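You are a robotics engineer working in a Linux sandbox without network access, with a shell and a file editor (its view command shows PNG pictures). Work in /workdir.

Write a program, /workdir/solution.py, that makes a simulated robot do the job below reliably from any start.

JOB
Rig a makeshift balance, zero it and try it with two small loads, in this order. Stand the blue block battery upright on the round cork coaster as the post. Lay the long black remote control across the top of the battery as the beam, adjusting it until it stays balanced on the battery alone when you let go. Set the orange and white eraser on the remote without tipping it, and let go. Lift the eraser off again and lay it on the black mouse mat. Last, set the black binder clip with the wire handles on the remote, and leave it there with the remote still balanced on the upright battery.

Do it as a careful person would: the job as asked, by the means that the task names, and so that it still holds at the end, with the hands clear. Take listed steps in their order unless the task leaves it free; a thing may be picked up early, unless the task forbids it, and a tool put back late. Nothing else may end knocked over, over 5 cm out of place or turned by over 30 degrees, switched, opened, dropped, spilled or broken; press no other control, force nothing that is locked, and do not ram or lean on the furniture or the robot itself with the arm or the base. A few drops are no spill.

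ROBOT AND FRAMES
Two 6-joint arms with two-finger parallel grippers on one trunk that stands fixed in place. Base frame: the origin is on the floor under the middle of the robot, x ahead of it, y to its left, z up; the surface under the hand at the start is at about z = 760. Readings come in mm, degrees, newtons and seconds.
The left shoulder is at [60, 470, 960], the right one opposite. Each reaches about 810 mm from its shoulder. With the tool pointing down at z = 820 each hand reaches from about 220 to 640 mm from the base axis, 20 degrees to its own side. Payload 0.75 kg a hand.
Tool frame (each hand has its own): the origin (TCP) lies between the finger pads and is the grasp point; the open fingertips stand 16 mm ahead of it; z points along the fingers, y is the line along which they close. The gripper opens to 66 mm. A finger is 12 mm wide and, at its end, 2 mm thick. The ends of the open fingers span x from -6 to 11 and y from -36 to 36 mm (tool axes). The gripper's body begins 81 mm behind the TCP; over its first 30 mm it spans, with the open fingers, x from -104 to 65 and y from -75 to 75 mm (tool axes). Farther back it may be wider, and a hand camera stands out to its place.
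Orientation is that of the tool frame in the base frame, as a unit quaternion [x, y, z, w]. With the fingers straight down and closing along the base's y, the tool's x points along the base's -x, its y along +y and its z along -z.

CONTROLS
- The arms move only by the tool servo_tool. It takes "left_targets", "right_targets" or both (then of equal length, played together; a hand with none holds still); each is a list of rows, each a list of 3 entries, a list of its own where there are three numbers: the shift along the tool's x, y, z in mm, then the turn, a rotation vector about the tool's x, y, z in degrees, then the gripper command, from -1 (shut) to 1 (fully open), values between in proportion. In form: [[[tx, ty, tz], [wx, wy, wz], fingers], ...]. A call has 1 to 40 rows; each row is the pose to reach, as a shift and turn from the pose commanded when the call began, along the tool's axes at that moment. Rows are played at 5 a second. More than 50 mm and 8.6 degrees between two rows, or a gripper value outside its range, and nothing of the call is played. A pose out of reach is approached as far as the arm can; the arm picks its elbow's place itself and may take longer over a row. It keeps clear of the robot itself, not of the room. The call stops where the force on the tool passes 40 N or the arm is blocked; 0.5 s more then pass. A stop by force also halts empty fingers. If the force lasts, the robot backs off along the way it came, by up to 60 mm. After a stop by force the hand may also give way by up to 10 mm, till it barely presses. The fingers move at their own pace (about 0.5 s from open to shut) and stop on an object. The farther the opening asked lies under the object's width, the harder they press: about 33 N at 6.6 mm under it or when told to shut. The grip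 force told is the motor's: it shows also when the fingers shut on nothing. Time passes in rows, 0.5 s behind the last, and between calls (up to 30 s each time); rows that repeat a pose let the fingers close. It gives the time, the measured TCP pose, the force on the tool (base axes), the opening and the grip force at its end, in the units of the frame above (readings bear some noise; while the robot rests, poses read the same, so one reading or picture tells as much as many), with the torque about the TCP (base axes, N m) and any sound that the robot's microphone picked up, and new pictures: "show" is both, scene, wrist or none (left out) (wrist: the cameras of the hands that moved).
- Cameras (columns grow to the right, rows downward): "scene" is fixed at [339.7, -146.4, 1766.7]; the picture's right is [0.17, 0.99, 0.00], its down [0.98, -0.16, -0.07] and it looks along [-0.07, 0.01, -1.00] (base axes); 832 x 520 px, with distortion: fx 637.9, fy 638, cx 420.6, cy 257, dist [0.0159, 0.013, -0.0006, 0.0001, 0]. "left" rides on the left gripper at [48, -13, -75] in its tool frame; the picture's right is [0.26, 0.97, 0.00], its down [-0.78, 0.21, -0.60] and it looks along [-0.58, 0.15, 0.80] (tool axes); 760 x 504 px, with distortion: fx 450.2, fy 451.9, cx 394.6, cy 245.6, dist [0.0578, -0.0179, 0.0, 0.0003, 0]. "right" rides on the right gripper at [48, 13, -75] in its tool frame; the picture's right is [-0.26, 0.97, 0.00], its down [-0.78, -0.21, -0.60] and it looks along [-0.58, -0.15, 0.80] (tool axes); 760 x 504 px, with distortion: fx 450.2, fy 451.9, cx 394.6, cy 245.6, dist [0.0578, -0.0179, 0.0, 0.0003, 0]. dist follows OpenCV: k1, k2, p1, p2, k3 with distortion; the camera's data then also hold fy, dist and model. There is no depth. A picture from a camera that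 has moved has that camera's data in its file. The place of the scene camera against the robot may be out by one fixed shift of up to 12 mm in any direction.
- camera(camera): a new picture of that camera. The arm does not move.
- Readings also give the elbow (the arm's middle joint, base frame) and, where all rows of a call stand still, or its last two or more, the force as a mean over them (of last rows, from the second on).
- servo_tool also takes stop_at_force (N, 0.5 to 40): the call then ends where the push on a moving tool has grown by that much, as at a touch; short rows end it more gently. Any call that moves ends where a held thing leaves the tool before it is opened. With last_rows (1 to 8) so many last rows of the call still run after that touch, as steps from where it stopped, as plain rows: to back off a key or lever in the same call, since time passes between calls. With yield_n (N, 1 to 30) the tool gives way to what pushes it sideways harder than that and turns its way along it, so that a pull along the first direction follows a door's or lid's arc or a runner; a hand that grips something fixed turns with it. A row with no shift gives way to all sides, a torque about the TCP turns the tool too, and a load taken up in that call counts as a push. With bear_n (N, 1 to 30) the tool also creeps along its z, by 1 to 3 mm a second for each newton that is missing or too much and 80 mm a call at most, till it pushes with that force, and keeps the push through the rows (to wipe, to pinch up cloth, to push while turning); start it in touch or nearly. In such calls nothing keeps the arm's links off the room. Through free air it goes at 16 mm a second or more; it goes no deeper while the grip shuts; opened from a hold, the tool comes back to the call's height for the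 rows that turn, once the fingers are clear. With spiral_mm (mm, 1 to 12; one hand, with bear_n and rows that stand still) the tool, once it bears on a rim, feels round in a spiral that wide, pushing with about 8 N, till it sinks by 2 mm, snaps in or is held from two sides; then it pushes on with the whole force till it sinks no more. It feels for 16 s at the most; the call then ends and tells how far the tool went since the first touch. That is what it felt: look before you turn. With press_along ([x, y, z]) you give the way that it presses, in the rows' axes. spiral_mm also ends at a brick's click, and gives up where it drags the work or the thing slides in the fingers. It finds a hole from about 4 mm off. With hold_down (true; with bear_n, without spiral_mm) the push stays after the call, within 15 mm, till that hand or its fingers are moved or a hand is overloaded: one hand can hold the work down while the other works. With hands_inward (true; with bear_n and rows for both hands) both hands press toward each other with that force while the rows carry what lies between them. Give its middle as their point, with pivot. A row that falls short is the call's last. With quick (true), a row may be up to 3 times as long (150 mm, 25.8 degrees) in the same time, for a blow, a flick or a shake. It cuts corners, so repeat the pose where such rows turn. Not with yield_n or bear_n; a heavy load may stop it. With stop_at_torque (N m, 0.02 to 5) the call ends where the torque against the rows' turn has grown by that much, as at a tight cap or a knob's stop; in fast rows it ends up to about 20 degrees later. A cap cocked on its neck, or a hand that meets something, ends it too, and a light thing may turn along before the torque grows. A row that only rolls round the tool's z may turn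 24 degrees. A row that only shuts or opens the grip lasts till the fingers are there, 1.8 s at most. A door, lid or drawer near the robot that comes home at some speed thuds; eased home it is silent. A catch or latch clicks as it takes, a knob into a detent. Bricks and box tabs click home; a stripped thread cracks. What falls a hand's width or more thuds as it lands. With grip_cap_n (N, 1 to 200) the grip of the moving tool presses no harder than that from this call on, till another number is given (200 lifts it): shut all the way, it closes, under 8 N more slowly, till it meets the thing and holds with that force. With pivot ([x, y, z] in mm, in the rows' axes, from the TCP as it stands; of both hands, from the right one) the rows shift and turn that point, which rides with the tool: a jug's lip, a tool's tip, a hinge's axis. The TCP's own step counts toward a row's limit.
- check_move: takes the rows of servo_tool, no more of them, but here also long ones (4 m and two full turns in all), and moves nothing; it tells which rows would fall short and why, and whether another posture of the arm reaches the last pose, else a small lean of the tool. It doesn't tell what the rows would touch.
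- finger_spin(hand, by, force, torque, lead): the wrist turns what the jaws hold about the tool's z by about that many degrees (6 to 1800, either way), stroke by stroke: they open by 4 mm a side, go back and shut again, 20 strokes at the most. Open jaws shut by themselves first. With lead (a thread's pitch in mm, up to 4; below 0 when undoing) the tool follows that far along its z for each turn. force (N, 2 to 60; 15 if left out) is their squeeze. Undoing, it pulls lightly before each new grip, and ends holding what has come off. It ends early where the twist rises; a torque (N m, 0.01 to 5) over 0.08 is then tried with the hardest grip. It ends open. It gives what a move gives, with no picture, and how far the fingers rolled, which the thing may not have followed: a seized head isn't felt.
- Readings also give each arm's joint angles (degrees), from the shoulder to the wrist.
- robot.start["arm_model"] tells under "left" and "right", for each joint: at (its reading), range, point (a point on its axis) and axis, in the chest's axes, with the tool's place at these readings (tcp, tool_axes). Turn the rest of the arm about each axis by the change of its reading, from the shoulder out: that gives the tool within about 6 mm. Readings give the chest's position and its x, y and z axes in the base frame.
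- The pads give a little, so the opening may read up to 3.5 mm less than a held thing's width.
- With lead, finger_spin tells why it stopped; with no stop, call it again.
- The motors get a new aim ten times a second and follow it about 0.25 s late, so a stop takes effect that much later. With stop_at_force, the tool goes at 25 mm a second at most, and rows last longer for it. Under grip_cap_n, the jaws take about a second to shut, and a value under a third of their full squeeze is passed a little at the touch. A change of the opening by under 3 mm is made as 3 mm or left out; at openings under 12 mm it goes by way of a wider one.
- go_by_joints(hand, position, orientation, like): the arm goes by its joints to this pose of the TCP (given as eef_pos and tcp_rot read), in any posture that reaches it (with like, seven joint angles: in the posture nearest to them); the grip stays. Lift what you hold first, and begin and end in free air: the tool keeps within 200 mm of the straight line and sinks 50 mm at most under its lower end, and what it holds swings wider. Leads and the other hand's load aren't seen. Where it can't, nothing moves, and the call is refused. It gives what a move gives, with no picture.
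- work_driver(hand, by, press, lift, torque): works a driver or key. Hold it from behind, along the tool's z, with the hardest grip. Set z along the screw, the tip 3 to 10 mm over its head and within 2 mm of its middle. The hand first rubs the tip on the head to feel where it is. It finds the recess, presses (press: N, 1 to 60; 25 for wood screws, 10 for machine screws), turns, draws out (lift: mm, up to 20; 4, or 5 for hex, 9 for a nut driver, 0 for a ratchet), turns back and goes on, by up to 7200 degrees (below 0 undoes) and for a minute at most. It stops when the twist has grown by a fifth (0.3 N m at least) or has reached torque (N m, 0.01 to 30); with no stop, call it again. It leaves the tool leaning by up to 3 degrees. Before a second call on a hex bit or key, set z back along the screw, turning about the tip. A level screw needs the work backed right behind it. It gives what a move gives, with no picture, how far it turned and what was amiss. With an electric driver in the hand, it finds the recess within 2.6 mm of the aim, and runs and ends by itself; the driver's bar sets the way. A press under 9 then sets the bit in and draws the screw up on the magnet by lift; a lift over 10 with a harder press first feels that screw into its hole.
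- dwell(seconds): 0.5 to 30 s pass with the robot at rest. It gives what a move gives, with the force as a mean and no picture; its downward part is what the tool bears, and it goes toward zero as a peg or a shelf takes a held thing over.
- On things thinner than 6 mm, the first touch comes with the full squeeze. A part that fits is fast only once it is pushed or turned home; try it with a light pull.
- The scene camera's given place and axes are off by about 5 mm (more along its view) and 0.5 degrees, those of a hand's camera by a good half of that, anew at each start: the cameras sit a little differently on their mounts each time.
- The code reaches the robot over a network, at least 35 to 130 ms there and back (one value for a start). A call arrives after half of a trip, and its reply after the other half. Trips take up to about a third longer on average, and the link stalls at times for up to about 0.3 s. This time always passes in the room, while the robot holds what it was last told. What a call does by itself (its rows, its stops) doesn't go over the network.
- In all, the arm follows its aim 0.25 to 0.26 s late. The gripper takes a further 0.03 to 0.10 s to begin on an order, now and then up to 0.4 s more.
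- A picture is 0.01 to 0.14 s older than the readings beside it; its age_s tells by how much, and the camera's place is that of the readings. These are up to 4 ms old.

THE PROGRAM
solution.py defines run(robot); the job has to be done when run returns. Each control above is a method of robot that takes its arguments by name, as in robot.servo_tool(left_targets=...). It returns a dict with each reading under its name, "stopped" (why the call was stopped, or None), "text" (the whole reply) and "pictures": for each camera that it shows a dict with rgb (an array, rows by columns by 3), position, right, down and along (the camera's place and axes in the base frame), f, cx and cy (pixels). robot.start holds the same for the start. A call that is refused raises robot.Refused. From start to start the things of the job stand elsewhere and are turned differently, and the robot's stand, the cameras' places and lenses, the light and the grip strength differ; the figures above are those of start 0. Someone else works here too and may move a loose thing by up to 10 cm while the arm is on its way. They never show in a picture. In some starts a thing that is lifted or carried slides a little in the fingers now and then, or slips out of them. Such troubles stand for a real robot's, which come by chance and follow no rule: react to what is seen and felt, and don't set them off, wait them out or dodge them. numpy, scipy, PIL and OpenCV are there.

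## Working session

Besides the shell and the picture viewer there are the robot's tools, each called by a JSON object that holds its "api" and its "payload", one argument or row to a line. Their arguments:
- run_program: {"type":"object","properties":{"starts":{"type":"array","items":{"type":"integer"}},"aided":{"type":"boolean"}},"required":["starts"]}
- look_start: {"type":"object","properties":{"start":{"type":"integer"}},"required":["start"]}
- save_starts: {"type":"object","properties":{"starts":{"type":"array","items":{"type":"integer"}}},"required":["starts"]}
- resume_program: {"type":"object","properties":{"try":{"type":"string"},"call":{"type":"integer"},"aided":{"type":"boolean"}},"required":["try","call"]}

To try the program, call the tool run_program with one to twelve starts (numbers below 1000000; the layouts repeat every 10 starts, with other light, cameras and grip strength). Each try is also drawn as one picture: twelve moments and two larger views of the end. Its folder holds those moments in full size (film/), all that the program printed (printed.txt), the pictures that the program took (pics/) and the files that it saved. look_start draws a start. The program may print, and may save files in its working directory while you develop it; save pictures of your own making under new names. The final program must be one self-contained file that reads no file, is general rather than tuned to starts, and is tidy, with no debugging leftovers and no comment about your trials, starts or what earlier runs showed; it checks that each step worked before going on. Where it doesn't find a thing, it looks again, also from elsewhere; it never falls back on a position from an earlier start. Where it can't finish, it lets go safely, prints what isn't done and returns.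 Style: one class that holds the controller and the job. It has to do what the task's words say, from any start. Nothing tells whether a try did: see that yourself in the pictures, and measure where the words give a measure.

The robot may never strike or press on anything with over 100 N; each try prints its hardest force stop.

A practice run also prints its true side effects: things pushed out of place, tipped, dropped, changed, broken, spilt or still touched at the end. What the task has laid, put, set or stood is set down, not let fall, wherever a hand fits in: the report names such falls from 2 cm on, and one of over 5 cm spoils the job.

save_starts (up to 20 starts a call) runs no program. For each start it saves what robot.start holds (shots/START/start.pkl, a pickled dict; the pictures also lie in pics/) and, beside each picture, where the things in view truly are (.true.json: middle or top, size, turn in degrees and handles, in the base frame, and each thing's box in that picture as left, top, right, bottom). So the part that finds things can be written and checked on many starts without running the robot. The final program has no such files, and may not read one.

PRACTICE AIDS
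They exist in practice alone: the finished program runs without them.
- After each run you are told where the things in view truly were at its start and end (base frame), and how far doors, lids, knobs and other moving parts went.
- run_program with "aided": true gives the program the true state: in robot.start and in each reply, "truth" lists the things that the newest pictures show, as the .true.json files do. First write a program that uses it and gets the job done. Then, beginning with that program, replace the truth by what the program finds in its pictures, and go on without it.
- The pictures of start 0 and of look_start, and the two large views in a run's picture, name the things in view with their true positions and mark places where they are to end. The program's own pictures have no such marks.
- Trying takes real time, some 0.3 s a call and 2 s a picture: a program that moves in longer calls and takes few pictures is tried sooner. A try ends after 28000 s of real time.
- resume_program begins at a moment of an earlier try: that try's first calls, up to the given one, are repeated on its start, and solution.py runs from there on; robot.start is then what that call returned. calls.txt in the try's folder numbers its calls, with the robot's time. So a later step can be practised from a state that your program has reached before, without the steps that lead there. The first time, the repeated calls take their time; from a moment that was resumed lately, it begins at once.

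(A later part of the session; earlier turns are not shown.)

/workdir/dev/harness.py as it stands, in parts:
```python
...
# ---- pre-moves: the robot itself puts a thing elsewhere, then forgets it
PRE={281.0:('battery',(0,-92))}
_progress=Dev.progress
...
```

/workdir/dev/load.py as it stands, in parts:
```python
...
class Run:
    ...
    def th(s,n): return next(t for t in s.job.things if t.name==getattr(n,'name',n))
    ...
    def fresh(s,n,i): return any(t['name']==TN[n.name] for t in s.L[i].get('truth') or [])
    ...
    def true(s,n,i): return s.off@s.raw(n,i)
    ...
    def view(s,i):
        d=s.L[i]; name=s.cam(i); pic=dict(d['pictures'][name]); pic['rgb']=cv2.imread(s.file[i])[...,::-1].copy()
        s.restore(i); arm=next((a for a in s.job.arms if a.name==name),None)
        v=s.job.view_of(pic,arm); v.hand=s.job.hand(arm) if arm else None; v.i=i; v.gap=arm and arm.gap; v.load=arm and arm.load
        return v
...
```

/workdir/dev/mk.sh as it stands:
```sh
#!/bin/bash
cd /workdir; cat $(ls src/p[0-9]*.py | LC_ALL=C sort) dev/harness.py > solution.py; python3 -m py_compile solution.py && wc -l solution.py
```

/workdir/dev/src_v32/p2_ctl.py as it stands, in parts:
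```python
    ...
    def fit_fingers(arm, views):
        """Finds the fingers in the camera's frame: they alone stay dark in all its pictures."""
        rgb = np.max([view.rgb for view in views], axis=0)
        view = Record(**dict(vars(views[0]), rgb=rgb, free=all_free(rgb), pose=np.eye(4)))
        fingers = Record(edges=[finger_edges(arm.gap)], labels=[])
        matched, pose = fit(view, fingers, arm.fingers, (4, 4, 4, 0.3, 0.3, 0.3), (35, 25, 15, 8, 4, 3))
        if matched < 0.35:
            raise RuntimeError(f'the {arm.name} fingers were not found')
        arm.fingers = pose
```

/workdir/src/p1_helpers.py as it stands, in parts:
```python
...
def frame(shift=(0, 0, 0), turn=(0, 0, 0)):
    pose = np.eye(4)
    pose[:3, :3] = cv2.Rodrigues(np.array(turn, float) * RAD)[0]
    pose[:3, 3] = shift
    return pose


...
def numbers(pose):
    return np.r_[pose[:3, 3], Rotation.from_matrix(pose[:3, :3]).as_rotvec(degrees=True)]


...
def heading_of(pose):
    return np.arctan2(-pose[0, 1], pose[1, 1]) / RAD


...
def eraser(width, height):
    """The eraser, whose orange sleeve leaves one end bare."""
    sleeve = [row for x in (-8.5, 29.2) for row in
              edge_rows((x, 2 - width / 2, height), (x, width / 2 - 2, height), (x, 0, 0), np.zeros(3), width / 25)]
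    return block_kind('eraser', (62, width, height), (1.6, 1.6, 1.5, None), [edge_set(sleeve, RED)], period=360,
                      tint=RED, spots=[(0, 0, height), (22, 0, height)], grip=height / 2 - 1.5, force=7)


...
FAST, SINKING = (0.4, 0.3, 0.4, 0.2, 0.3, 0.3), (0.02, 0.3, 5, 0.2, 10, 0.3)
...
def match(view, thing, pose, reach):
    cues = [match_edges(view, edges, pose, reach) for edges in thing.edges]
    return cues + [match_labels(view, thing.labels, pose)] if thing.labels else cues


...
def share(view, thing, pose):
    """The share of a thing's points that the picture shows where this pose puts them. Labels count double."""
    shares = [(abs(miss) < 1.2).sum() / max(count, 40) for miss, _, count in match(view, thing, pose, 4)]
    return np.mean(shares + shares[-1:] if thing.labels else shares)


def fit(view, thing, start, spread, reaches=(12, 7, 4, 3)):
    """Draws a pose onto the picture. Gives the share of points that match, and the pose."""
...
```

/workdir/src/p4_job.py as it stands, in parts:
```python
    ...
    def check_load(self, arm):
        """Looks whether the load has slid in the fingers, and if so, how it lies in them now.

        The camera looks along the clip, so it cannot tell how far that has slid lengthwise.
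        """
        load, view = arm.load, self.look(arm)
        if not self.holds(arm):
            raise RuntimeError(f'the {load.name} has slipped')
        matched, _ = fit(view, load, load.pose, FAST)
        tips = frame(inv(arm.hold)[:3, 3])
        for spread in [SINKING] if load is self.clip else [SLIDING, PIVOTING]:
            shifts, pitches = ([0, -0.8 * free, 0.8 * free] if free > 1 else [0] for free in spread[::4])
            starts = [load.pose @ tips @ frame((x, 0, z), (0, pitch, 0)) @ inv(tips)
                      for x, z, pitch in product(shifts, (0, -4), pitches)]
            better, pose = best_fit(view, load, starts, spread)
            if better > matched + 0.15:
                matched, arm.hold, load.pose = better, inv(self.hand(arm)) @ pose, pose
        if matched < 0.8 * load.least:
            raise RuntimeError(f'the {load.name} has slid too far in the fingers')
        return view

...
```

```bash
cd /workdir; python3 - <<'E'
def sub(f,a,b):
    s=open(f).read(); assert s.count(a)==1,(f,a,s.count(a)); open(f,'w').write(s.replace(a,b))
sub('src/p1_helpers.py','grip=height / 2 - 1.5, force=7)','grip=height / 2 - 1.5, force=12)')
sub('src/p2_ctl.py','''        """Finds the fingers in the camera's frame: they alone stay dark in all its pictures."""''',
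'''        """Finds the fingers in the camera's frame: they alone stay dark in all its pictures.

        A fit that needs them twisted has taken one of their edges for another.
        """''')
sub('src/p2_ctl.py','''        matched, pose = fit(view, fingers, arm.fingers, (4, 4, 4, 0.3, 0.3, 0.3), (35, 25, 15, 8, 4, 3))
        if matched < 0.35:
''','''        fits = [fit(view, fingers, arm.fingers @ frame(shift), (4, 4, 4, 0.3, 0.3, 0.3), (35, 25, 15, 8, 4, 3))
                for shift in product((-5, 0, 5), repeat=3)]
        matched, pose = max(fits, key=lambda found: found[0] - 0.15 * abs(heading_of(inv(arm.fingers) @ found[1])))
        if matched < 0.45:
''')
sub('src/p4_job.py','''        matched, _ = fit(view, load, load.pose, FAST)
''','''        matched, pose = fit(view, load, load.pose, FAST)
        if norm((pose - load.pose)[:3, 3]) > 2:
            matched = share(view, load, load.pose)
''')
sub('dev/harness.py',"PRE={281.0:('battery',(0,-92))}","PRE={}")
E
cd dev; cat > t_chk.py <<'E'
from load import *
# replays check_load with the present code; lists the checks that refit or end far from the truth
class J(BalanceJob):
    def look(s,arm=None): return s.v
for run in sorted(os.listdir('/workdir/runs')):
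    if run[:3] not in sys.argv[1].split(',') or run in('024_start132','023_start120'): continue
    R=Run(run); j=R.job; j.__class__=J
    for l in R.trace.splitlines():
        m=re.match(r' *(\d+) +\d+ +load ([a-z ]+) gap',l)
        if not m: continue
        i=int(m.group(1)); j.v=v=R.view(i); th=v.load
        if not th or not R.fresh(th,i) or (th is j.battery and (v.gap<20 or th.upright is not None)): continue
        old=th.pose; e0=numbers(inv(old)@R.true(th,i))[:3]
        try: j.check_load(v.arm); r=''
        except RuntimeError as t: r=str(t)
        d=numbers(inv(old)@th.pose); e=numbers(inv(th.pose)@R.true(th,i))[:3]
        if norm(d)>0.01 or r or abs(e[2])>3: print(run[2:],i,th.name[:6],'was',e0.round(1),'now',e.round(1),'pitch %.1f'%d[4],r)
E
(python3 t_chk.py 021,022 > /tmp/c1.txt 2>&1 &  python3 t_chk.py 023,024 > /tmp/c2.txt 2>&1; wait); cat /tmp/c1.txt /tmp/c2.txt
```

```text
1_start100 75 batter was [ 2.40  1.80 -2.60] now [ 2.40  1.90  1.00] pitch 1.1 
1_start100 146 remote was [-0.60 -0.50 -6.40] now [-1.10 -0.80 -0.20] pitch -0.0 
1_start100 226 eraser was [ 1.80 -0.40 -0.80] now [ 1.30 -0.00  1.80] pitch -0.5 
1_start100 238 eraser was [ 1.70 -0.50 -0.70] now [ 1.30 -0.10  1.80] pitch -0.6 
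1_start100 267 binder was [ 2.30  1.50 -3.10] now [ 2.30  1.50 -3.10] pitch 0.0 
1_start102 117 remote was [-1.50  1.00 -2.70] now [-1.00  0.90 -0.50] pitch -0.2 
1_start102 138 remote was [-1.30  0.60 -2.70] now [-1.00  0.50 -0.50] pitch -0.2 
1_start113 141 remote was [ 2.30 -0.30  0.20] now [ 0.90  0.10 -2.00] pitch 0.8 
1_start114 129 remote was [-4.90  0.40  2.90] now [-2.00 -0.30  0.20] pitch 0.7 
1_start114 134 remote was [-5.00  0.80  4.00] now [-0.50  0.60 -0.20] pitch 1.5 
1_start114 179 remote was [-1.10  0.40 -7.40] now [-1.80  0.20 -0.80] pitch -0.6 
1_start118 193 eraser was [ 4.10  0.90 -1.20] now [ 1.90  1.30  0.20] pitch -1.0 
1_start118 196 eraser was [ 1.90 -1.00 -2.40] now [-0.30 -0.70  1.60] pitch 0.0 
1_start118 226 eraser was [ 1.90 -1.20  3.90] now [-0.30 -0.70  2.00] pitch -0.3 
1_start118 276 binder was [-4.00 -0.00  2.60] now [-4.30 -0.00  5.10] pitch -8.3 
2_start123 127 remote was [ 1.40  0.00 -8.00] now [ 2.00  0.30 -0.70] pitch 0.5 
2_start125 137 remote was [-0.60  1.10 -4.10] now [-0.40  1.10 -0.50] pitch -0.2 
2_start125 172 eraser was [ 1.80  1.80 -2.20] now [ 0.80  2.20  0.40] pitch -0.7 
2_start125 182 eraser was [ 1.70  2.10 -1.60] now [ 1.00  2.60  1.00] pitch 0.1 
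2_start125 184 eraser was [ 1.60  1.70 -1.00] now [ 0.80  2.10  1.50] pitch 0.0 
2_start125 202 eraser was [ 1.50  2.00 -1.60] now [ 0.80  2.50  0.90] pitch 0.0 
2_start129 248 binder was [ 1.70  0.90 -3.10] now [ 1.70  0.90 -3.10] pitch 0.0 
3_start123 264 binder was [ 1.60  1.50 -3.50] now [ 1.60  1.50 -3.50] pitch -0.0 
3_start123 283 binder was [ 1.30  2.20 -3.60] now [ 1.30  2.20 -3.60] pitch 0.0 
3_start125 342 remote was [-1.40  0.30  0.90] now [-0.60 -0.00 -0.80] pitch -1.1 
4_start125 176 remote was [-0.80  0.70 -6.70] now [-0.80  0.60 -1.20] pitch -1.2 
4_start125 205 remote was [-1.50  0.50 -5.90] now [-1.10  0.50 -0.60] pitch 0.5 
4_start131 178 eraser was [ 1.00  0.90 -3.70] now [ 0.60  1.20  0.10] pitch -1.1 
4_start131 275 binder was [ 0.20  0.40 -6.20] now [ 1.00  0.50 -1.90] pitch 3.5 
4_start134 143 remote was [ 0.30  0.80 -7.80] now [-0.60  0.50 -0.80] pitch -0.5 
4_start136 64 batter was [ 2.10  1.20 -4.10] now [ 2.50  1.30 -0.20] pitch 1.1 
```

```bash
cd /workdir; rm -rf dev/src_v33; cp -r src dev/src_v33; dev/mk.sh; python3 -c "import solution"
```

```text
1400 solution.py
```

{"api": "run_program", "payload": {
  "starts": [132,140,141,142,143,144,145,146,147,148,149,153],
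  "aided": true
}}

```text
start 132: the program ran to its end; ended at 589 s after 284 calls; force stops 0; side effects: none; picture: runs/025_start132/film.png
truly, at the start (base frame, mm): block battery middle [460.0, -180.0, 787.0], turned -90.0 degrees; coaster middle [480.0, -60.0, 766.0], turned -90.0 degrees; remote control middle [323.0, 170.0, 769.0], turned -175.0 degrees; eraser middle [380.0, -50.0, 769.0], turned -90.0 degrees; mouse mat middle [471.0, -143.0, 761.0], turned -91.0 degrees; binder clip middle [380.0, -160.0, 771.0], turned 0.0 degrees; computer glass door middle [599.0, -331.0, 996.0], turned to 0.0 degrees (shut 0.0, open 48.0); back thumb button middle [539.0, -207.0, 784.0], slid to -0.0 (shut 0.0, open 1.0); number pad dot key middle [410.0, 66.0, 785.0], slid to -0.0 (shut 0.0, open 4.0); forward thumb button middle [538.0, -191.0, 784.0], slid to -0.0 (shut 0.0, open 1.0); number pad zero key middle [410.0, 95.0, 785.0], slid to -0.0 (shut 0.0, open 4.0); number pad enter key middle [420.0, 47.0, 786.0], slid to -0.0 (shut 0.0, open 4.0); right key middle [409.0, 128.0, 785.0], slid to -0.0 (shut 0.0, open 4.0); number pad three key middle [429.0, 66.0, 786.0], slid to -0.0 (shut 0.0, open 4.0); number pad two key middle [429.0, 85.0, 786.0], slid to -0.0 (shut 0.0, open 4.0); number pad one key middle [429.0, 104.0, 786.0], slid to -0.0 (shut 0.0, open 4.0)
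truly, at the end (base frame, mm): block battery middle [481.0, -60.0, 793.0], turned -49.0 degrees; coaster middle [480.0, -60.0, 766.0], turned -90.0 degrees; remote control middle [479.0, -58.0, 826.0], turned -139.0 degrees; eraser middle [471.0, -188.0, 769.0], turned 179.0 degrees; mouse mat middle [472.0, -142.0, 761.0], turned -91.0 degrees; binder clip middle [489.0, -48.0, 841.0], turned -49.0 degrees; space key middle [408.0, 335.0, 785.0], slid to -0.0 (shut 0.0, open 4.0); second alt key middle [408.0, 264.0, 785.0], slid to -0.0 (shut 0.0, open 4.0); fn key middle [408.0, 240.0, 785.0], slid to -0.0 (shut 0.0, open 4.0); n key middle [427.0, 319.0, 786.0], slid to -0.0 (shut 0.0, open 4.0); m key middle [427.0, 300.0, 786.0], slid to -0.0 (shut 0.0, open 4.0); b key middle [427.0, 338.0, 786.0], slid to -0.0 (shut 0.0, open 4.0); comma key middle [427.0, 281.0, 786.0], slid to -0.0 (shut 0.0, open 4.0); v key middle [426.0, 357.0, 786.0], slid to -0.0 (shut 0.0, open 4.0); dot key middle [427.0, 261.0, 786.0], slid to -0.0 (shut 0.0, open 4.0); menu key middle [409.0, 216.0, 785.0], slid to -0.0 (shut 0.0, open 4.0)
truly, parts that move: computer glass door turns from 0 (shut) to 48 (open) degrees: 0 at the start, 0 to 0 on the way, 0 at the end; back thumb button slides from 0 (shut) to 1 (open) mm: -0 at the start, -0 to -0 on the way, -0 at the end; number pad dot key slides from 0 (shut) to 4 (open) mm: -0 at the start, -0 to -0 on the way, -0 at the end; forward thumb button slides from 0 (shut) to 1 (open) mm: -0 at the start, -0 to -0 on the way, -0 at the end; number pad zero key slides from 0 (shut) to 4 (open) mm: -0 at the start, -0 to -0 on the way, -0 at the end; number pad enter key slides from 0 (shut) to 4 (open) mm: -0 at the start, -0 to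 -0 on the way, -0 at the end; right key slides from 0 (shut) to 4 (open) mm: -0 at the start, -0 to -0 on the way, -0 at the end; number pad three key slides from 0 (shut) to 4 (open) mm: -0 at the start, -0 to -0 on the way, -0 at the end
key 331.2
The job is done.
calls 285 pictures 59 real 734 s events 0

start 140: the program ran to its end; ended at 586 s after 288 calls; force stops 0; side effects: none; picture: runs/025_start140/film.png
truly, at the start (base frame, mm): block battery middle [410.0, -180.0, 787.0], turned -90.0 degrees; coaster middle [430.0, -60.0, 766.0], turned -90.0 degrees; remote control middle [290.0, 168.0, 769.0], turned 175.0 degrees; eraser middle [330.0, -50.0, 769.0], turned -90.0 degrees; mouse mat middle [421.0, -143.0, 761.0], turned -91.0 degrees; binder clip middle [330.0, -160.0, 771.0], turned 0.0 degrees; number pad enter key middle [370.0, 47.0, 786.0], slid to -0.0 (shut 0.0, open 4.0); number pad dot key middle [360.0, 66.0, 785.0], slid to -0.0 (shut 0.0, open 4.0); number pad three key middle [379.0, 66.0, 786.0], slid to -0.0 (shut 0.0, open 4.0); number pad plus key middle [408.0, 47.0, 788.0], slid to -0.0 (shut 0.0, open 4.0); number pad six key middle [398.0, 66.0, 787.0], slid to -0.0 (shut 0.0, open 4.0); number pad two key middle [379.0, 85.0, 786.0], slid to -0.0 (shut 0.0, open 4.0); number pad zero key middle [360.0, 95.0, 785.0], slid to -0.0 (shut 0.0, open 4.0); number pad five key middle [398.0, 85.0, 787.0], slid to -0.0 (shut 0.0, open 4.0); number pad nine key middle [417.0, 67.0, 788.0], slid to -0.0 (shut 0.0, open 4.0); number pad one key middle [379.0, 104.0, 786.0], slid to -0.0 (shut 0.0, open 4.0)
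truly, at the end (base frame, mm): block battery middle [430.0, -60.0, 793.0], turned -56.0 degrees; coaster middle [430.0, -60.0, 766.0], turned -90.0 degrees; remote control middle [429.0, -59.0, 826.0], turned -146.0 degrees; eraser middle [423.0, -188.0, 769.0], turned 180.0 degrees; mouse mat middle [422.0, -142.0, 761.0], turned -91.0 degrees; binder clip middle [441.0, -52.0, 841.0], turned -55.0 degrees; space key middle [358.0, 335.0, 785.0], slid to -0.0 (shut 0.0, open 4.0); second alt key middle [358.0, 264.0, 785.0], slid to -0.0 (shut 0.0, open 4.0); n key middle [377.0, 319.0, 786.0], slid to -0.0 (shut 0.0, open 4.0); m key middle [377.0, 300.0, 786.0], slid to -0.0 (shut 0.0, open 4.0); b key middle [377.0, 338.0, 786.0], slid to -0.0 (shut 0.0, open 4.0); comma key middle [377.0, 281.0, 786.0], slid to -0.0 (shut 0.0, open 4.0); fn key middle [358.0, 240.0, 785.0], slid to -0.0 (shut 0.0, open 4.0); v key middle [376.0, 357.0, 786.0], slid to -0.0 (shut 0.0, open 4.0); dot key middle [377.0, 262.0, 786.0], slid to -0.0 (shut 0.0, open 4.0); j key middle [396.0, 309.0, 787.0], slid to -0.0 (shut 0.0, open 4.0)
truly, parts that move: number pad enter key slides from 0 (shut) to 4 (open) mm: -0 at the start, -0 to -0 on the way, -0 at the end; number pad dot key slides from 0 (shut) to 4 (open) mm: -0 at the start, -0 to -0 on the way, -0 at the end; number pad three key slides from 0 (shut) to 4 (open) mm: -0 at the start, -0 to -0 on the way, -0 at the end; number pad plus key slides from 0 (shut) to 4 (open) mm: -0 at the start, -0 to -0 on the way, -0 at the end; number pad six key slides from 0 (shut) to 4 (open) mm: -0 at the start, -0 to -0 on the way, -0 at the end; number pad two key slides from 0 (shut) to 4 (open) mm: -0 at the start, -0 to -0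 on the way, -0 at the end; number pad zero key slides from 0 (shut) to 4 (open) mm: -0 at the start, -0 to -0 on the way, -0 at the end; number pad five key slides from 0 (shut) to 4 (open) mm: -0 at the start, -0 to -0 on the way, -0 at the end
key 340.0
The job is done.
calls 289 pictures 59 real 721 s events 0

start 141: the program ran to its end; ended at 538 s after 268 calls; force stops 0; side effects: none; picture: runs/025_start141/film.png
truly, at the start (base frame, mm): block battery middle [410.0, -130.0, 787.0], turned -90.0 degrees; coaster middle [430.0, -10.0, 766.0], turned -90.0 degrees; remote control middle [274.0, 205.0, 769.0], turned 5.0 degrees; eraser middle [330.0, 0.0, 769.0], turned -90.0 degrees; mouse mat middle [421.0, -93.0, 761.0], turned -91.0 degrees; binder clip middle [330.0, -110.0, 771.0], turned 0.0 degrees; computer glass door middle [549.0, -281.0, 996.0], turned to 0.0 degrees (shut 0.0, open 48.0); number pad dot key middle [360.0, 116.0, 785.0], slid to -0.0 (shut 0.0, open 4.0); number pad enter key middle [370.0, 97.0, 786.0], slid to -0.0 (shut 0.0, open 4.0); number pad zero key middle [360.0, 145.0, 785.0], slid to -0.0 (shut 0.0, open 4.0); back thumb button middle [489.0, -157.0, 784.0], slid to -0.0 (shut 0.0, open 1.0); number pad three key middle [379.0, 116.0, 786.0], slid to -0.0 (shut 0.0, open 4.0); forward thumb button middle [488.0, -141.0, 784.0], slid to -0.0 (shut 0.0, open 1.0); number pad two key middle [379.0, 135.0, 786.0], slid to -0.0 (shut 0.0, open 4.0); number pad one key middle [379.0, 154.0, 786.0], slid to -0.0 (shut 0.0, open 4.0); number pad six key middle [398.0, 116.0, 787.0], slid to -0.0 (shut 0.0, open 4.0)
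truly, at the end (base frame, mm): block battery middle [430.0, -8.0, 793.0], turned -53.0 degrees; coaster middle [430.0, -10.0, 766.0], turned -90.0 degrees; remote control middle [430.0, -8.0, 826.0], turned 37.0 degrees; eraser middle [421.0, -140.0, 769.0], turned 180.0 degrees; mouse mat middle [422.0, -92.0, 761.0], turned -91.0 degrees; binder clip middle [441.0, 1.0, 841.0], turned -54.0 degrees; second alt key middle [358.0, 314.0, 785.0], slid to -0.0 (shut 0.0, open 4.0); fn key middle [358.0, 290.0, 785.0], slid to -0.0 (shut 0.0, open 4.0); menu key middle [359.0, 266.0, 785.0], slid to -0.0 (shut 0.0, open 4.0); dot key middle [377.0, 312.0, 786.0], slid to -0.0 (shut 0.0, open 4.0); slash key middle [377.0, 292.0, 786.0], slid to -0.0 (shut 0.0, open 4.0); comma key middle [377.0, 331.0, 786.0], slid to -0.0 (shut 0.0, open 4.0); second ctrl key middle [359.0, 242.0, 785.0], slid to -0.0 (shut 0.0, open 4.0); m key middle [377.0, 350.0, 786.0], slid to -0.0 (shut 0.0, open 4.0); second shift key middle [378.0, 257.0, 786.0], slid to -0.0 (shut 0.0, open 4.0); space key middle [358.0, 385.0, 785.0], slid to -0.0 (shut 0.0, open 4.0)
truly, parts that move: computer glass door turns from 0 (shut) to 48 (open) degrees: 0 at the start, 0 to 0 on the way, 0 at the end; number pad dot key slides from 0 (shut) to 4 (open) mm: -0 at the start, -0 to -0 on the way, -0 at the end; number pad enter key slides from 0 (shut) to 4 (open) mm: -0 at the start, -0 to -0 on the way, -0 at the end; number pad zero key slides from 0 (shut) to 4 (open) mm: -0 at the start, -0 to -0 on the way, -0 at the end; back thumb button slides from 0 (shut) to 1 (open) mm: -0 at the start, -0 to -0 on the way, -0 at the end; number pad three key slides from 0 (shut) to 4 (open) mm: -0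 at the start, -0 to -0 on the way, -0 at the end; forward thumb button slides from 0 (shut) to 1 (open) mm: -0 at the start, -0 to -0 on the way, -0 at the end; number pad two key slides from 0 (shut) to 4 (open) mm: -0 at the start, -0 to -0 on the way, -0 at the end
key 288.7
The job is done.
calls 269 pictures 59 real 690 s events 0

start 142: the program ran to its end; ended at 570 s after 288 calls; force stops 0; side effects: none; picture: runs/025_start142/film.png
truly, at the start (base frame, mm): block battery middle [460.0, -180.0, 787.0], turned -90.0 degrees; coaster middle [480.0, -60.0, 766.0], turned -90.0 degrees; remote control middle [323.0, 170.0, 769.0], turned -175.0 degrees; eraser middle [380.0, -50.0, 769.0], turned -90.0 degrees; mouse mat middle [471.0, -143.0, 761.0], turned -91.0 degrees; binder clip middle [380.0, -160.0, 771.0], turned 0.0 degrees; number pad zero key middle [410.0, 95.0, 785.0], slid to -0.0 (shut 0.0, open 4.0); right key middle [409.0, 128.0, 785.0], slid to -0.0 (shut 0.0, open 4.0); number pad dot key middle [410.0, 66.0, 785.0], slid to -0.0 (shut 0.0, open 4.0); down key middle [409.0, 147.0, 785.0], slid to -0.0 (shut 0.0, open 4.0); number pad one key middle [429.0, 104.0, 786.0], slid to -0.0 (shut 0.0, open 4.0); number pad two key middle [429.0, 85.0, 786.0], slid to -0.0 (shut 0.0, open 4.0); number pad three key middle [429.0, 66.0, 786.0], slid to -0.0 (shut 0.0, open 4.0); number pad enter key middle [420.0, 47.0, 786.0], slid to -0.0 (shut 0.0, open 4.0); left key middle [409.0, 166.0, 785.0], slid to -0.0 (shut 0.0, open 4.0); up key middle [428.0, 147.0, 786.0], slid to -0.0 (shut 0.0, open 4.0)
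truly, at the end (base frame, mm): block battery middle [479.0, -61.0, 793.0], turned -52.0 degrees; coaster middle [480.0, -60.0, 766.0], turned -90.0 degrees; remote control middle [478.0, -60.0, 826.0], turned -143.0 degrees; eraser middle [470.0, -188.0, 769.0], turned 179.0 degrees; mouse mat middle [472.0, -143.0, 761.0], turned -91.0 degrees; binder clip middle [489.0, -51.0, 841.0], turned -53.0 degrees; space key middle [408.0, 335.0, 785.0], slid to -0.0 (shut 0.0, open 4.0); second alt key middle [408.0, 264.0, 785.0], slid to -0.0 (shut 0.0, open 4.0); fn key middle [408.0, 240.0, 785.0], slid to -0.0 (shut 0.0, open 4.0); n key middle [427.0, 319.0, 786.0], slid to -0.0 (shut 0.0, open 4.0); m key middle [427.0, 300.0, 786.0], slid to -0.0 (shut 0.0, open 4.0); b key middle [427.0, 338.0, 786.0], slid to -0.0 (shut 0.0, open 4.0); comma key middle [427.0, 281.0, 786.0], slid to -0.0 (shut 0.0, open 4.0); v key middle [426.0, 357.0, 786.0], slid to -0.0 (shut 0.0, open 4.0); dot key middle [427.0, 261.0, 786.0], slid to -0.0 (shut 0.0, open 4.0); menu key middle [409.0, 216.0, 785.0], slid to -0.0 (shut 0.0, open 4.0)
truly, parts that move: number pad zero key slides from 0 (shut) to 4 (open) mm: -0 at the start, -0 to -0 on the way, -0 at the end; right key slides from 0 (shut) to 4 (open) mm: -0 at the start, -0 to -0 on the way, -0 at the end; number pad dot key slides from 0 (shut) to 4 (open) mm: -0 at the start, -0 to -0 on the way, -0 at the end; down key slides from 0 (shut) to 4 (open) mm: -0 at the start, -0 to -0 on the way, -0 at the end; number pad one key slides from 0 (shut) to 4 (open) mm: -0 at the start, -0 to -0 on the way, -0 at the end; number pad two key slides from 0 (shut) to 4 (open) mm: -0 at the start, -0 to -0 on the way, -0 at the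 end; number pad three key slides from 0 (shut) to 4 (open) mm: -0 at the start, -0 to -0 on the way, -0 at the end; number pad enter key slides from 0 (shut) to 4 (open) mm: -0 at the start, -0 to -0 on the way, -0 at the end
key 355.7
The job is done.
calls 289 pictures 59 real 713 s events 1

start 143: the program ran to its end; ended at 560 s after 275 calls; force stops 0; side effects: none; picture: runs/025_start143/film.png
truly, at the start (base frame, mm): block battery middle [410.0, -180.0, 787.0], turned -90.0 degrees; coaster middle [430.0, -60.0, 766.0], turned -90.0 degrees; remote control middle [283.0, 124.0, 769.0], turned 13.0 degrees; eraser middle [330.0, -50.0, 769.0], turned -90.0 degrees; mouse mat middle [421.0, -143.0, 761.0], turned -91.0 degrees; binder clip middle [330.0, -160.0, 771.0], turned 0.0 degrees; number pad dot key middle [360.0, 66.0, 785.0], slid to -0.0 (shut 0.0, open 4.0); number pad zero key middle [360.0, 95.0, 785.0], slid to -0.0 (shut 0.0, open 4.0); number pad two key middle [379.0, 85.0, 786.0], slid to -0.0 (shut 0.0, open 4.0); number pad three key middle [379.0, 66.0, 786.0], slid to -0.0 (shut 0.0, open 4.0); number pad enter key middle [370.0, 47.0, 786.0], slid to -0.0 (shut 0.0, open 4.0); number pad one key middle [379.0, 104.0, 786.0], slid to -0.0 (shut 0.0, open 4.0); number pad five key middle [398.0, 85.0, 787.0], slid to -0.0 (shut 0.0, open 4.0); number pad six key middle [398.0, 66.0, 787.0], slid to -0.0 (shut 0.0, open 4.0); number pad four key middle [398.0, 105.0, 787.0], slid to -0.0 (shut 0.0, open 4.0); right key middle [359.0, 128.0, 785.0], slid to -0.0 (shut 0.0, open 4.0)
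truly, at the end (base frame, mm): block battery middle [429.0, -60.0, 793.0], turned -54.0 degrees; coaster middle [430.0, -60.0, 766.0], turned -90.0 degrees; remote control middle [429.0, -59.0, 826.0], turned 36.0 degrees; eraser middle [422.0, -187.0, 769.0], turned 180.0 degrees; mouse mat middle [422.0, -143.0, 761.0], turned -91.0 degrees; binder clip middle [439.0, -51.0, 841.0], turned -54.0 degrees; space key middle [358.0, 335.0, 785.0], slid to -0.0 (shut 0.0, open 4.0); second alt key middle [358.0, 264.0, 785.0], slid to -0.0 (shut 0.0, open 4.0); n key middle [377.0, 319.0, 786.0], slid to -0.0 (shut 0.0, open 4.0); m key middle [377.0, 300.0, 786.0], slid to -0.0 (shut 0.0, open 4.0); b key middle [377.0, 338.0, 786.0], slid to -0.0 (shut 0.0, open 4.0); comma key middle [377.0, 281.0, 786.0], slid to -0.0 (shut 0.0, open 4.0); fn key middle [358.0, 240.0, 785.0], slid to -0.0 (shut 0.0, open 4.0); v key middle [376.0, 357.0, 786.0], slid to -0.0 (shut 0.0, open 4.0); dot key middle [377.0, 262.0, 786.0], slid to -0.0 (shut 0.0, open 4.0); j key middle [396.0, 309.0, 787.0], slid to -0.0 (shut 0.0, open 4.0)
truly, parts that move: number pad dot key slides from 0 (shut) to 4 (open) mm: -0 at the start, -0 to -0 on the way, -0 at the end; number pad zero key slides from 0 (shut) to 4 (open) mm: -0 at the start, -0 to -0 on the way, -0 at the end; number pad two key slides from 0 (shut) to 4 (open) mm: -0 at the start, -0 to -0 on the way, -0 at the end; number pad three key slides from 0 (shut) to 4 (open) mm: -0 at the start, -0 to -0 on the way, -0 at the end; number pad enter key slides from 0 (shut) to 4 (open) mm: -0 at the start, -0 to -0 on the way, -0 at the end; number pad one key slides from 0 (shut) to 4 (open) mm: -0 at the start, -0 to -0 on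 the way, -0 at the end; number pad five key slides from 0 (shut) to 4 (open) mm: -0 at the start, -0 to -0 on the way, -0 at the end; number pad six key slides from 0 (shut) to 4 (open) mm: -0 at the start, -0 to -0 on the way, -0 at the end
key 337.1
The job is done.
calls 276 pictures 59 real 713 s events 0

start 144: the program ran to its end; ended at 586 s after 284 calls; force stops 0; side effects: none; picture: runs/025_start144/film.png
truly, at the start (base frame, mm): block battery middle [410.0, -130.0, 787.0], turned -90.0 degrees; coaster middle [430.0, -10.0, 766.0], turned -90.0 degrees; remote control middle [279.0, 190.0, 769.0], turned -172.0 degrees; eraser middle [330.0, 0.0, 769.0], turned -90.0 degrees; mouse mat middle [421.0, -93.0, 761.0], turned -91.0 degrees; binder clip middle [330.0, -110.0, 771.0], turned 0.0 degrees; number pad enter key middle [370.0, 97.0, 786.0], slid to -0.0 (shut 0.0, open 4.0); number pad dot key middle [360.0, 116.0, 785.0], slid to -0.0 (shut 0.0, open 4.0); number pad three key middle [379.0, 116.0, 786.0], slid to -0.0 (shut 0.0, open 4.0); number pad plus key middle [408.0, 97.0, 788.0], slid to -0.0 (shut 0.0, open 4.0); number pad six key middle [398.0, 116.0, 787.0], slid to -0.0 (shut 0.0, open 4.0); number pad two key middle [379.0, 135.0, 786.0], slid to -0.0 (shut 0.0, open 4.0); number pad zero key middle [360.0, 145.0, 785.0], slid to -0.0 (shut 0.0, open 4.0); number pad five key middle [398.0, 135.0, 787.0], slid to -0.0 (shut 0.0, open 4.0); number pad nine key middle [417.0, 117.0, 788.0], slid to -0.0 (shut 0.0, open 4.0); number pad one key middle [379.0, 154.0, 786.0], slid to -0.0 (shut 0.0, open 4.0)
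truly, at the end (base frame, mm): block battery middle [431.0, -9.0, 793.0], turned -49.0 degrees; coaster middle [430.0, -10.0, 766.0], turned -90.0 degrees; remote control middle [430.0, -8.0, 826.0], turned -139.0 degrees; eraser middle [421.0, -138.0, 769.0], turned 180.0 degrees; mouse mat middle [422.0, -93.0, 761.0], turned -91.0 degrees; binder clip middle [440.0, 1.0, 841.0], turned -49.0 degrees; second alt key middle [358.0, 314.0, 785.0], slid to -0.0 (shut 0.0, open 4.0); fn key middle [358.0, 290.0, 785.0], slid to -0.0 (shut 0.0, open 4.0); menu key middle [359.0, 266.0, 785.0], slid to -0.0 (shut 0.0, open 4.0); dot key middle [377.0, 312.0, 786.0], slid to -0.0 (shut 0.0, open 4.0); slash key middle [377.0, 292.0, 786.0], slid to -0.0 (shut 0.0, open 4.0); comma key middle [377.0, 331.0, 786.0], slid to -0.0 (shut 0.0, open 4.0); second ctrl key middle [359.0, 242.0, 785.0], slid to -0.0 (shut 0.0, open 4.0); m key middle [377.0, 350.0, 786.0], slid to -0.0 (shut 0.0, open 4.0); space key middle [358.0, 385.0, 785.0], slid to -0.0 (shut 0.0, open 4.0); second shift key middle [378.0, 257.0, 786.0], slid to -0.0 (shut 0.0, open 4.0)
truly, parts that move: number pad enter key slides from 0 (shut) to 4 (open) mm: -0 at the start, -0 to -0 on the way, -0 at the end; number pad dot key slides from 0 (shut) to 4 (open) mm: -0 at the start, -0 to -0 on the way, -0 at the end; number pad three key slides from 0 (shut) to 4 (open) mm: -0 at the start, -0 to -0 on the way, -0 at the end; number pad plus key slides from 0 (shut) to 4 (open) mm: -0 at the start, -0 to -0 on the way, -0 at the end; number pad six key slides from 0 (shut) to 4 (open) mm: -0 at the start, -0 to -0 on the way, -0 at the end; number pad two key slides from 0 (shut) to 4 (open) mm: -0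 at the start, -0 to -0 on the way, -0 at the end; number pad zero key slides from 0 (shut) to 4 (open) mm: -0 at the start, -0 to -0 on the way, -0 at the end; number pad five key slides from 0 (shut) to 4 (open) mm: -0 at the start, -0 to -0 on the way, -0 at the end
key 288.1
The job is done.
calls 285 pictures 59 real 710 s events 0

start 145: the program ran to its end; ended at 576 s after 294 calls; force stops 0; side effects: none; picture: runs/025_start145/film.png
truly, at the start (base frame, mm): block battery middle [460.0, -130.0, 787.0], turned -90.0 degrees; coaster middle [480.0, -10.0, 766.0], turned -90.0 degrees; remote control middle [336.0, 164.0, 769.0], turned -179.0 degrees; eraser middle [380.0, 0.0, 769.0], turned -90.0 degrees; mouse mat middle [471.0, -93.0, 761.0], turned -91.0 degrees; binder clip middle [380.0, -110.0, 771.0], turned 0.0 degrees; number pad dot key middle [410.0, 116.0, 785.0], slid to -0.0 (shut 0.0, open 4.0); number pad enter key middle [420.0, 97.0, 786.0], slid to -0.0 (shut 0.0, open 4.0); number pad zero key middle [410.0, 145.0, 785.0], slid to -0.0 (shut 0.0, open 4.0); number pad three key middle [429.0, 116.0, 786.0], slid to -0.0 (shut 0.0, open 4.0); number pad two key middle [429.0, 135.0, 786.0], slid to -0.0 (shut 0.0, open 4.0); number pad one key middle [429.0, 154.0, 786.0], slid to -0.0 (shut 0.0, open 4.0); number pad six key middle [448.0, 116.0, 787.0], slid to -0.0 (shut 0.0, open 4.0); right key middle [409.0, 178.0, 785.0], slid to -0.0 (shut 0.0, open 4.0); number pad five key middle [448.0, 135.0, 787.0], slid to -0.0 (shut 0.0, open 4.0); number pad plus key middle [458.0, 97.0, 788.0], slid to -0.0 (shut 0.0, open 4.0)
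truly, at the end (base frame, mm): block battery middle [479.0, -10.0, 793.0], turned -49.0 degrees; coaster middle [480.0, -10.0, 766.0], turned -90.0 degrees; remote control middle [478.0, -9.0, 826.0], turned -139.0 degrees; eraser middle [471.0, -136.0, 769.0], turned -180.0 degrees; mouse mat middle [472.0, -92.0, 761.0], turned -91.0 degrees; binder clip middle [488.0, -1.0, 841.0], turned -50.0 degrees; second alt key middle [408.0, 314.0, 785.0], slid to -0.0 (shut 0.0, open 4.0); fn key middle [408.0, 290.0, 785.0], slid to -0.0 (shut 0.0, open 4.0); menu key middle [409.0, 266.0, 785.0], slid to -0.0 (shut 0.0, open 4.0); second ctrl key middle [409.0, 242.0, 785.0], slid to -0.0 (shut 0.0, open 4.0); dot key middle [427.0, 311.0, 786.0], slid to -0.0 (shut 0.0, open 4.0); slash key middle [427.0, 292.0, 786.0], slid to -0.0 (shut 0.0, open 4.0); comma key middle [427.0, 331.0, 786.0], slid to -0.0 (shut 0.0, open 4.0); space key middle [408.0, 385.0, 785.0], slid to -0.0 (shut 0.0, open 4.0); m key middle [427.0, 350.0, 786.0], slid to -0.0 (shut 0.0, open 4.0); second shift key middle [428.0, 257.0, 786.0], slid to -0.0 (shut 0.0, open 4.0)
truly, parts that move: number pad dot key slides from 0 (shut) to 4 (open) mm: -0 at the start, -0 to -0 on the way, -0 at the end; number pad enter key slides from 0 (shut) to 4 (open) mm: -0 at the start, -0 to -0 on the way, -0 at the end; number pad zero key slides from 0 (shut) to 4 (open) mm: -0 at the start, -0 to -0 on the way, -0 at the end; number pad three key slides from 0 (shut) to 4 (open) mm: -0 at the start, -0 to -0 on the way, -0 at the end; number pad two key slides from 0 (shut) to 4 (open) mm: -0 at the start, -0 to -0 on the way, -0 at the end; number pad one key slides from 0 (shut) to 4 (open) mm: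 -0 at the start, -0 to -0 on the way, -0 at the end; number pad six key slides from 0 (shut) to 4 (open) mm: -0 at the start, -0 to -0 on the way, -0 at the end; right key slides from 0 (shut) to 4 (open) mm: -0 at the start, -0 to -0 on the way, -0 at the end
key 307.8
The job is done.
calls 295 pictures 59 real 701 s events 4

start 146: the program ran to its end; ended at 587 s after 288 calls; force stops 0; side effects: none; picture: runs/025_start146/film.png
truly, at the start (base frame, mm): block battery middle [410.0, -130.0, 787.0], turned -90.0 degrees; coaster middle [430.0, -10.0, 766.0], turned -90.0 degrees; remote control middle [285.0, 171.0, 769.0], turned 175.0 degrees; eraser middle [330.0, 0.0, 769.0], turned -90.0 degrees; mouse mat middle [421.0, -93.0, 761.0], turned -91.0 degrees; binder clip middle [330.0, -110.0, 771.0], turned 0.0 degrees; number pad dot key middle [360.0, 116.0, 785.0], slid to -0.0 (shut 0.0, open 4.0); number pad enter key middle [370.0, 97.0, 786.0], slid to -0.0 (shut 0.0, open 4.0); number pad three key middle [379.0, 116.0, 786.0], slid to -0.0 (shut 0.0, open 4.0); number pad zero key middle [360.0, 145.0, 785.0], slid to -0.0 (shut 0.0, open 4.0); number pad two key middle [379.0, 135.0, 786.0], slid to -0.0 (shut 0.0, open 4.0); number pad six key middle [398.0, 116.0, 787.0], slid to -0.0 (shut 0.0, open 4.0); number pad one key middle [379.0, 154.0, 786.0], slid to -0.0 (shut 0.0, open 4.0); number pad five key middle [398.0, 135.0, 787.0], slid to -0.0 (shut 0.0, open 4.0); number pad plus key middle [408.0, 97.0, 788.0], slid to -0.0 (shut 0.0, open 4.0); number pad four key middle [398.0, 155.0, 787.0], slid to -0.0 (shut 0.0, open 4.0)
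truly, at the end (base frame, mm): block battery middle [431.0, -9.0, 793.0], turned -50.0 degrees; coaster middle [430.0, -10.0, 766.0], turned -90.0 degrees; remote control middle [430.0, -9.0, 826.0], turned -141.0 degrees; eraser middle [420.0, -138.0, 769.0], turned -179.0 degrees; mouse mat middle [422.0, -92.0, 761.0], turned -91.0 degrees; binder clip middle [440.0, 0.0, 841.0], turned -50.0 degrees; second alt key middle [358.0, 314.0, 785.0], slid to -0.0 (shut 0.0, open 4.0); fn key middle [358.0, 290.0, 785.0], slid to -0.0 (shut 0.0, open 4.0); menu key middle [359.0, 266.0, 785.0], slid to -0.0 (shut 0.0, open 4.0); dot key middle [377.0, 312.0, 786.0], slid to -0.0 (shut 0.0, open 4.0); slash key middle [377.0, 292.0, 786.0], slid to -0.0 (shut 0.0, open 4.0); comma key middle [377.0, 331.0, 786.0], slid to -0.0 (shut 0.0, open 4.0); second ctrl key middle [359.0, 242.0, 785.0], slid to -0.0 (shut 0.0, open 4.0); m key middle [377.0, 350.0, 786.0], slid to -0.0 (shut 0.0, open 4.0); second shift key middle [378.0, 257.0, 786.0], slid to -0.0 (shut 0.0, open 4.0); space key middle [358.0, 385.0, 785.0], slid to -0.0 (shut 0.0, open 4.0)
truly, parts that move: number pad dot key slides from 0 (shut) to 4 (open) mm: -0 at the start, -0 to -0 on the way, -0 at the end; number pad enter key slides from 0 (shut) to 4 (open) mm: -0 at the start, -0 to -0 on the way, -0 at the end; number pad three key slides from 0 (shut) to 4 (open) mm: -0 at the start, -0 to -0 on the way, -0 at the end; number pad zero key slides from 0 (shut) to 4 (open) mm: -0 at the start, -0 to -0 on the way, -0 at the end; number pad two key slides from 0 (shut) to 4 (open) mm: -0 at the start, -0 to -0 on the way, -0 at the end; number pad six key slides from 0 (shut) to 4 (open) mm: -0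 at the start, -0 to -0 on the way, -0 at the end; number pad one key slides from 0 (shut) to 4 (open) mm: -0 at the start, -0 to -0 on the way, -0 at the end; number pad five key slides from 0 (shut) to 4 (open) mm: -0 at the start, -0 to -0 on the way, -0 at the end
key 293.4
The job is done.
calls 289 pictures 59 real 740 s events 4

start 147: the program ran to its end; ended at 569 s after 284 calls; force stops 0; side effects: none; picture: runs/025_start147/film.png
truly, at the start (base frame, mm): block battery middle [460.0, -130.0, 787.0], turned -90.0 degrees; coaster middle [480.0, -10.0, 766.0], turned -90.0 degrees; remote control middle [330.0, 177.0, 769.0], turned 5.0 degrees; eraser middle [380.0, 0.0, 769.0], turned -90.0 degrees; mouse mat middle [472.0, -93.0, 761.0], turned -91.0 degrees; binder clip middle [380.0, -110.0, 771.0], turned 0.0 degrees; number pad dot key middle [410.0, 116.0, 785.0], slid to -0.0 (shut 0.0, open 4.0); number pad enter key middle [420.0, 97.0, 786.0], slid to -0.0 (shut 0.0, open 4.0); number pad zero key middle [410.0, 145.0, 785.0], slid to -0.0 (shut 0.0, open 4.0); number pad three key middle [429.0, 116.0, 786.0], slid to -0.0 (shut 0.0, open 4.0); number pad two key middle [429.0, 135.0, 786.0], slid to -0.0 (shut 0.0, open 4.0); number pad one key middle [429.0, 154.0, 786.0], slid to -0.0 (shut 0.0, open 4.0); number pad six key middle [448.0, 117.0, 787.0], slid to -0.0 (shut 0.0, open 4.0); right key middle [409.0, 178.0, 785.0], slid to -0.0 (shut 0.0, open 4.0); number pad plus key middle [458.0, 98.0, 788.0], slid to -0.0 (shut 0.0, open 4.0); number pad five key middle [448.0, 136.0, 787.0], slid to -0.0 (shut 0.0, open 4.0)
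truly, at the end (base frame, mm): block battery middle [481.0, -9.0, 793.0], turned -46.0 degrees; coaster middle [480.0, -10.0, 766.0], turned -90.0 degrees; remote control middle [479.0, -8.0, 826.0], turned 44.0 degrees; eraser middle [472.0, -137.0, 769.0], turned -179.0 degrees; mouse mat middle [472.0, -92.0, 761.0], turned -91.0 degrees; binder clip middle [490.0, 2.0, 841.0], turned -46.0 degrees; second alt key middle [408.0, 314.0, 785.0], slid to -0.0 (shut 0.0, open 4.0); fn key middle [408.0, 290.0, 785.0], slid to -0.0 (shut 0.0, open 4.0); menu key middle [409.0, 266.0, 785.0], slid to -0.0 (shut 0.0, open 4.0); second ctrl key middle [409.0, 242.0, 785.0], slid to -0.0 (shut 0.0, open 4.0); dot key middle [427.0, 312.0, 786.0], slid to -0.0 (shut 0.0, open 4.0); space key middle [407.0, 385.0, 785.0], slid to -0.0 (shut 0.0, open 4.0); slash key middle [427.0, 293.0, 786.0], slid to -0.0 (shut 0.0, open 4.0); comma key middle [427.0, 331.0, 786.0], slid to -0.0 (shut 0.0, open 4.0); m key middle [427.0, 350.0, 786.0], slid to -0.0 (shut 0.0, open 4.0); second shift key middle [428.0, 257.0, 786.0], slid to -0.0 (shut 0.0, open 4.0)
truly, parts that move: number pad dot key slides from 0 (shut) to 4 (open) mm: -0 at the start, -0 to -0 on the way, -0 at the end; number pad enter key slides from 0 (shut) to 4 (open) mm: -0 at the start, -0 to -0 on the way, -0 at the end; number pad zero key slides from 0 (shut) to 4 (open) mm: -0 at the start, -0 to -0 on the way, -0 at the end; number pad three key slides from 0 (shut) to 4 (open) mm: -0 at the start, -0 to -0 on the way, -0 at the end; number pad two key slides from 0 (shut) to 4 (open) mm: -0 at the start, -0 to -0 on the way, -0 at the end; number pad one key slides from 0 (shut) to 4 (open) mm: -0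 at the start, -0 to -0 on the way, -0 at the end; number pad six key slides from 0 (shut) to 4 (open) mm: -0 at the start, -0 to -0 on the way, -0 at the end; right key slides from 0 (shut) to 4 (open) mm: -0 at the start, -0 to -0 on the way, -0 at the end
key 264.7
The job is done.
calls 285 pictures 59 real 717 s events 0

start 148: the program ran to its end; ended at 668 s after 308 calls; force stops 0; side effects: none; picture: runs/025_start148/film.png
truly, at the start (base frame, mm): block battery middle [460.0, -130.0, 787.0], turned -90.0 degrees; coaster middle [480.0, -10.0, 766.0], turned -90.0 degrees; remote control middle [329.0, 173.0, 769.0], turned -169.0 degrees; eraser middle [380.0, 0.0, 769.0], turned -90.0 degrees; mouse mat middle [471.0, -93.0, 761.0], turned -91.0 degrees; binder clip middle [380.0, -110.0, 771.0], turned 0.0 degrees; number pad dot key middle [410.0, 116.0, 785.0], slid to -0.0 (shut 0.0, open 4.0); number pad zero key middle [410.0, 145.0, 785.0], slid to -0.0 (shut 0.0, open 4.0); number pad enter key middle [420.0, 97.0, 786.0], slid to -0.0 (shut 0.0, open 4.0); number pad three key middle [429.0, 116.0, 786.0], slid to -0.0 (shut 0.0, open 4.0); number pad two key middle [429.0, 135.0, 786.0], slid to -0.0 (shut 0.0, open 4.0); number pad one key middle [429.0, 154.0, 786.0], slid to -0.0 (shut 0.0, open 4.0); right key middle [409.0, 178.0, 785.0], slid to -0.0 (shut 0.0, open 4.0); number pad six key middle [448.0, 116.0, 787.0], slid to -0.0 (shut 0.0, open 4.0); number pad five key middle [448.0, 135.0, 787.0], slid to -0.0 (shut 0.0, open 4.0); down key middle [409.0, 197.0, 785.0], slid to -0.0 (shut 0.0, open 4.0)
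truly, at the end (base frame, mm): block battery middle [481.0, -11.0, 793.0], turned -50.0 degrees; coaster middle [481.0, -10.0, 766.0], turned -90.0 degrees; remote control middle [482.0, -10.0, 826.0], turned -139.0 degrees; eraser middle [472.0, -141.0, 769.0], turned 180.0 degrees; mouse mat middle [472.0, -93.0, 761.0], turned -91.0 degrees; binder clip middle [492.0, -2.0, 841.0], turned -49.0 degrees; second alt key middle [408.0, 314.0, 785.0], slid to -0.0 (shut 0.0, open 4.0); fn key middle [408.0, 290.0, 785.0], slid to -0.0 (shut 0.0, open 4.0); menu key middle [409.0, 266.0, 785.0], slid to -0.0 (shut 0.0, open 4.0); second ctrl key middle [409.0, 242.0, 785.0], slid to -0.0 (shut 0.0, open 4.0); dot key middle [427.0, 311.0, 786.0], slid to -0.0 (shut 0.0, open 4.0); slash key middle [427.0, 292.0, 786.0], slid to -0.0 (shut 0.0, open 4.0); comma key middle [427.0, 331.0, 786.0], slid to -0.0 (shut 0.0, open 4.0); space key middle [408.0, 385.0, 785.0], slid to -0.0 (shut 0.0, open 4.0); m key middle [427.0, 350.0, 786.0], slid to -0.0 (shut 0.0, open 4.0); second shift key middle [428.0, 257.0, 786.0], slid to -0.0 (shut 0.0, open 4.0)
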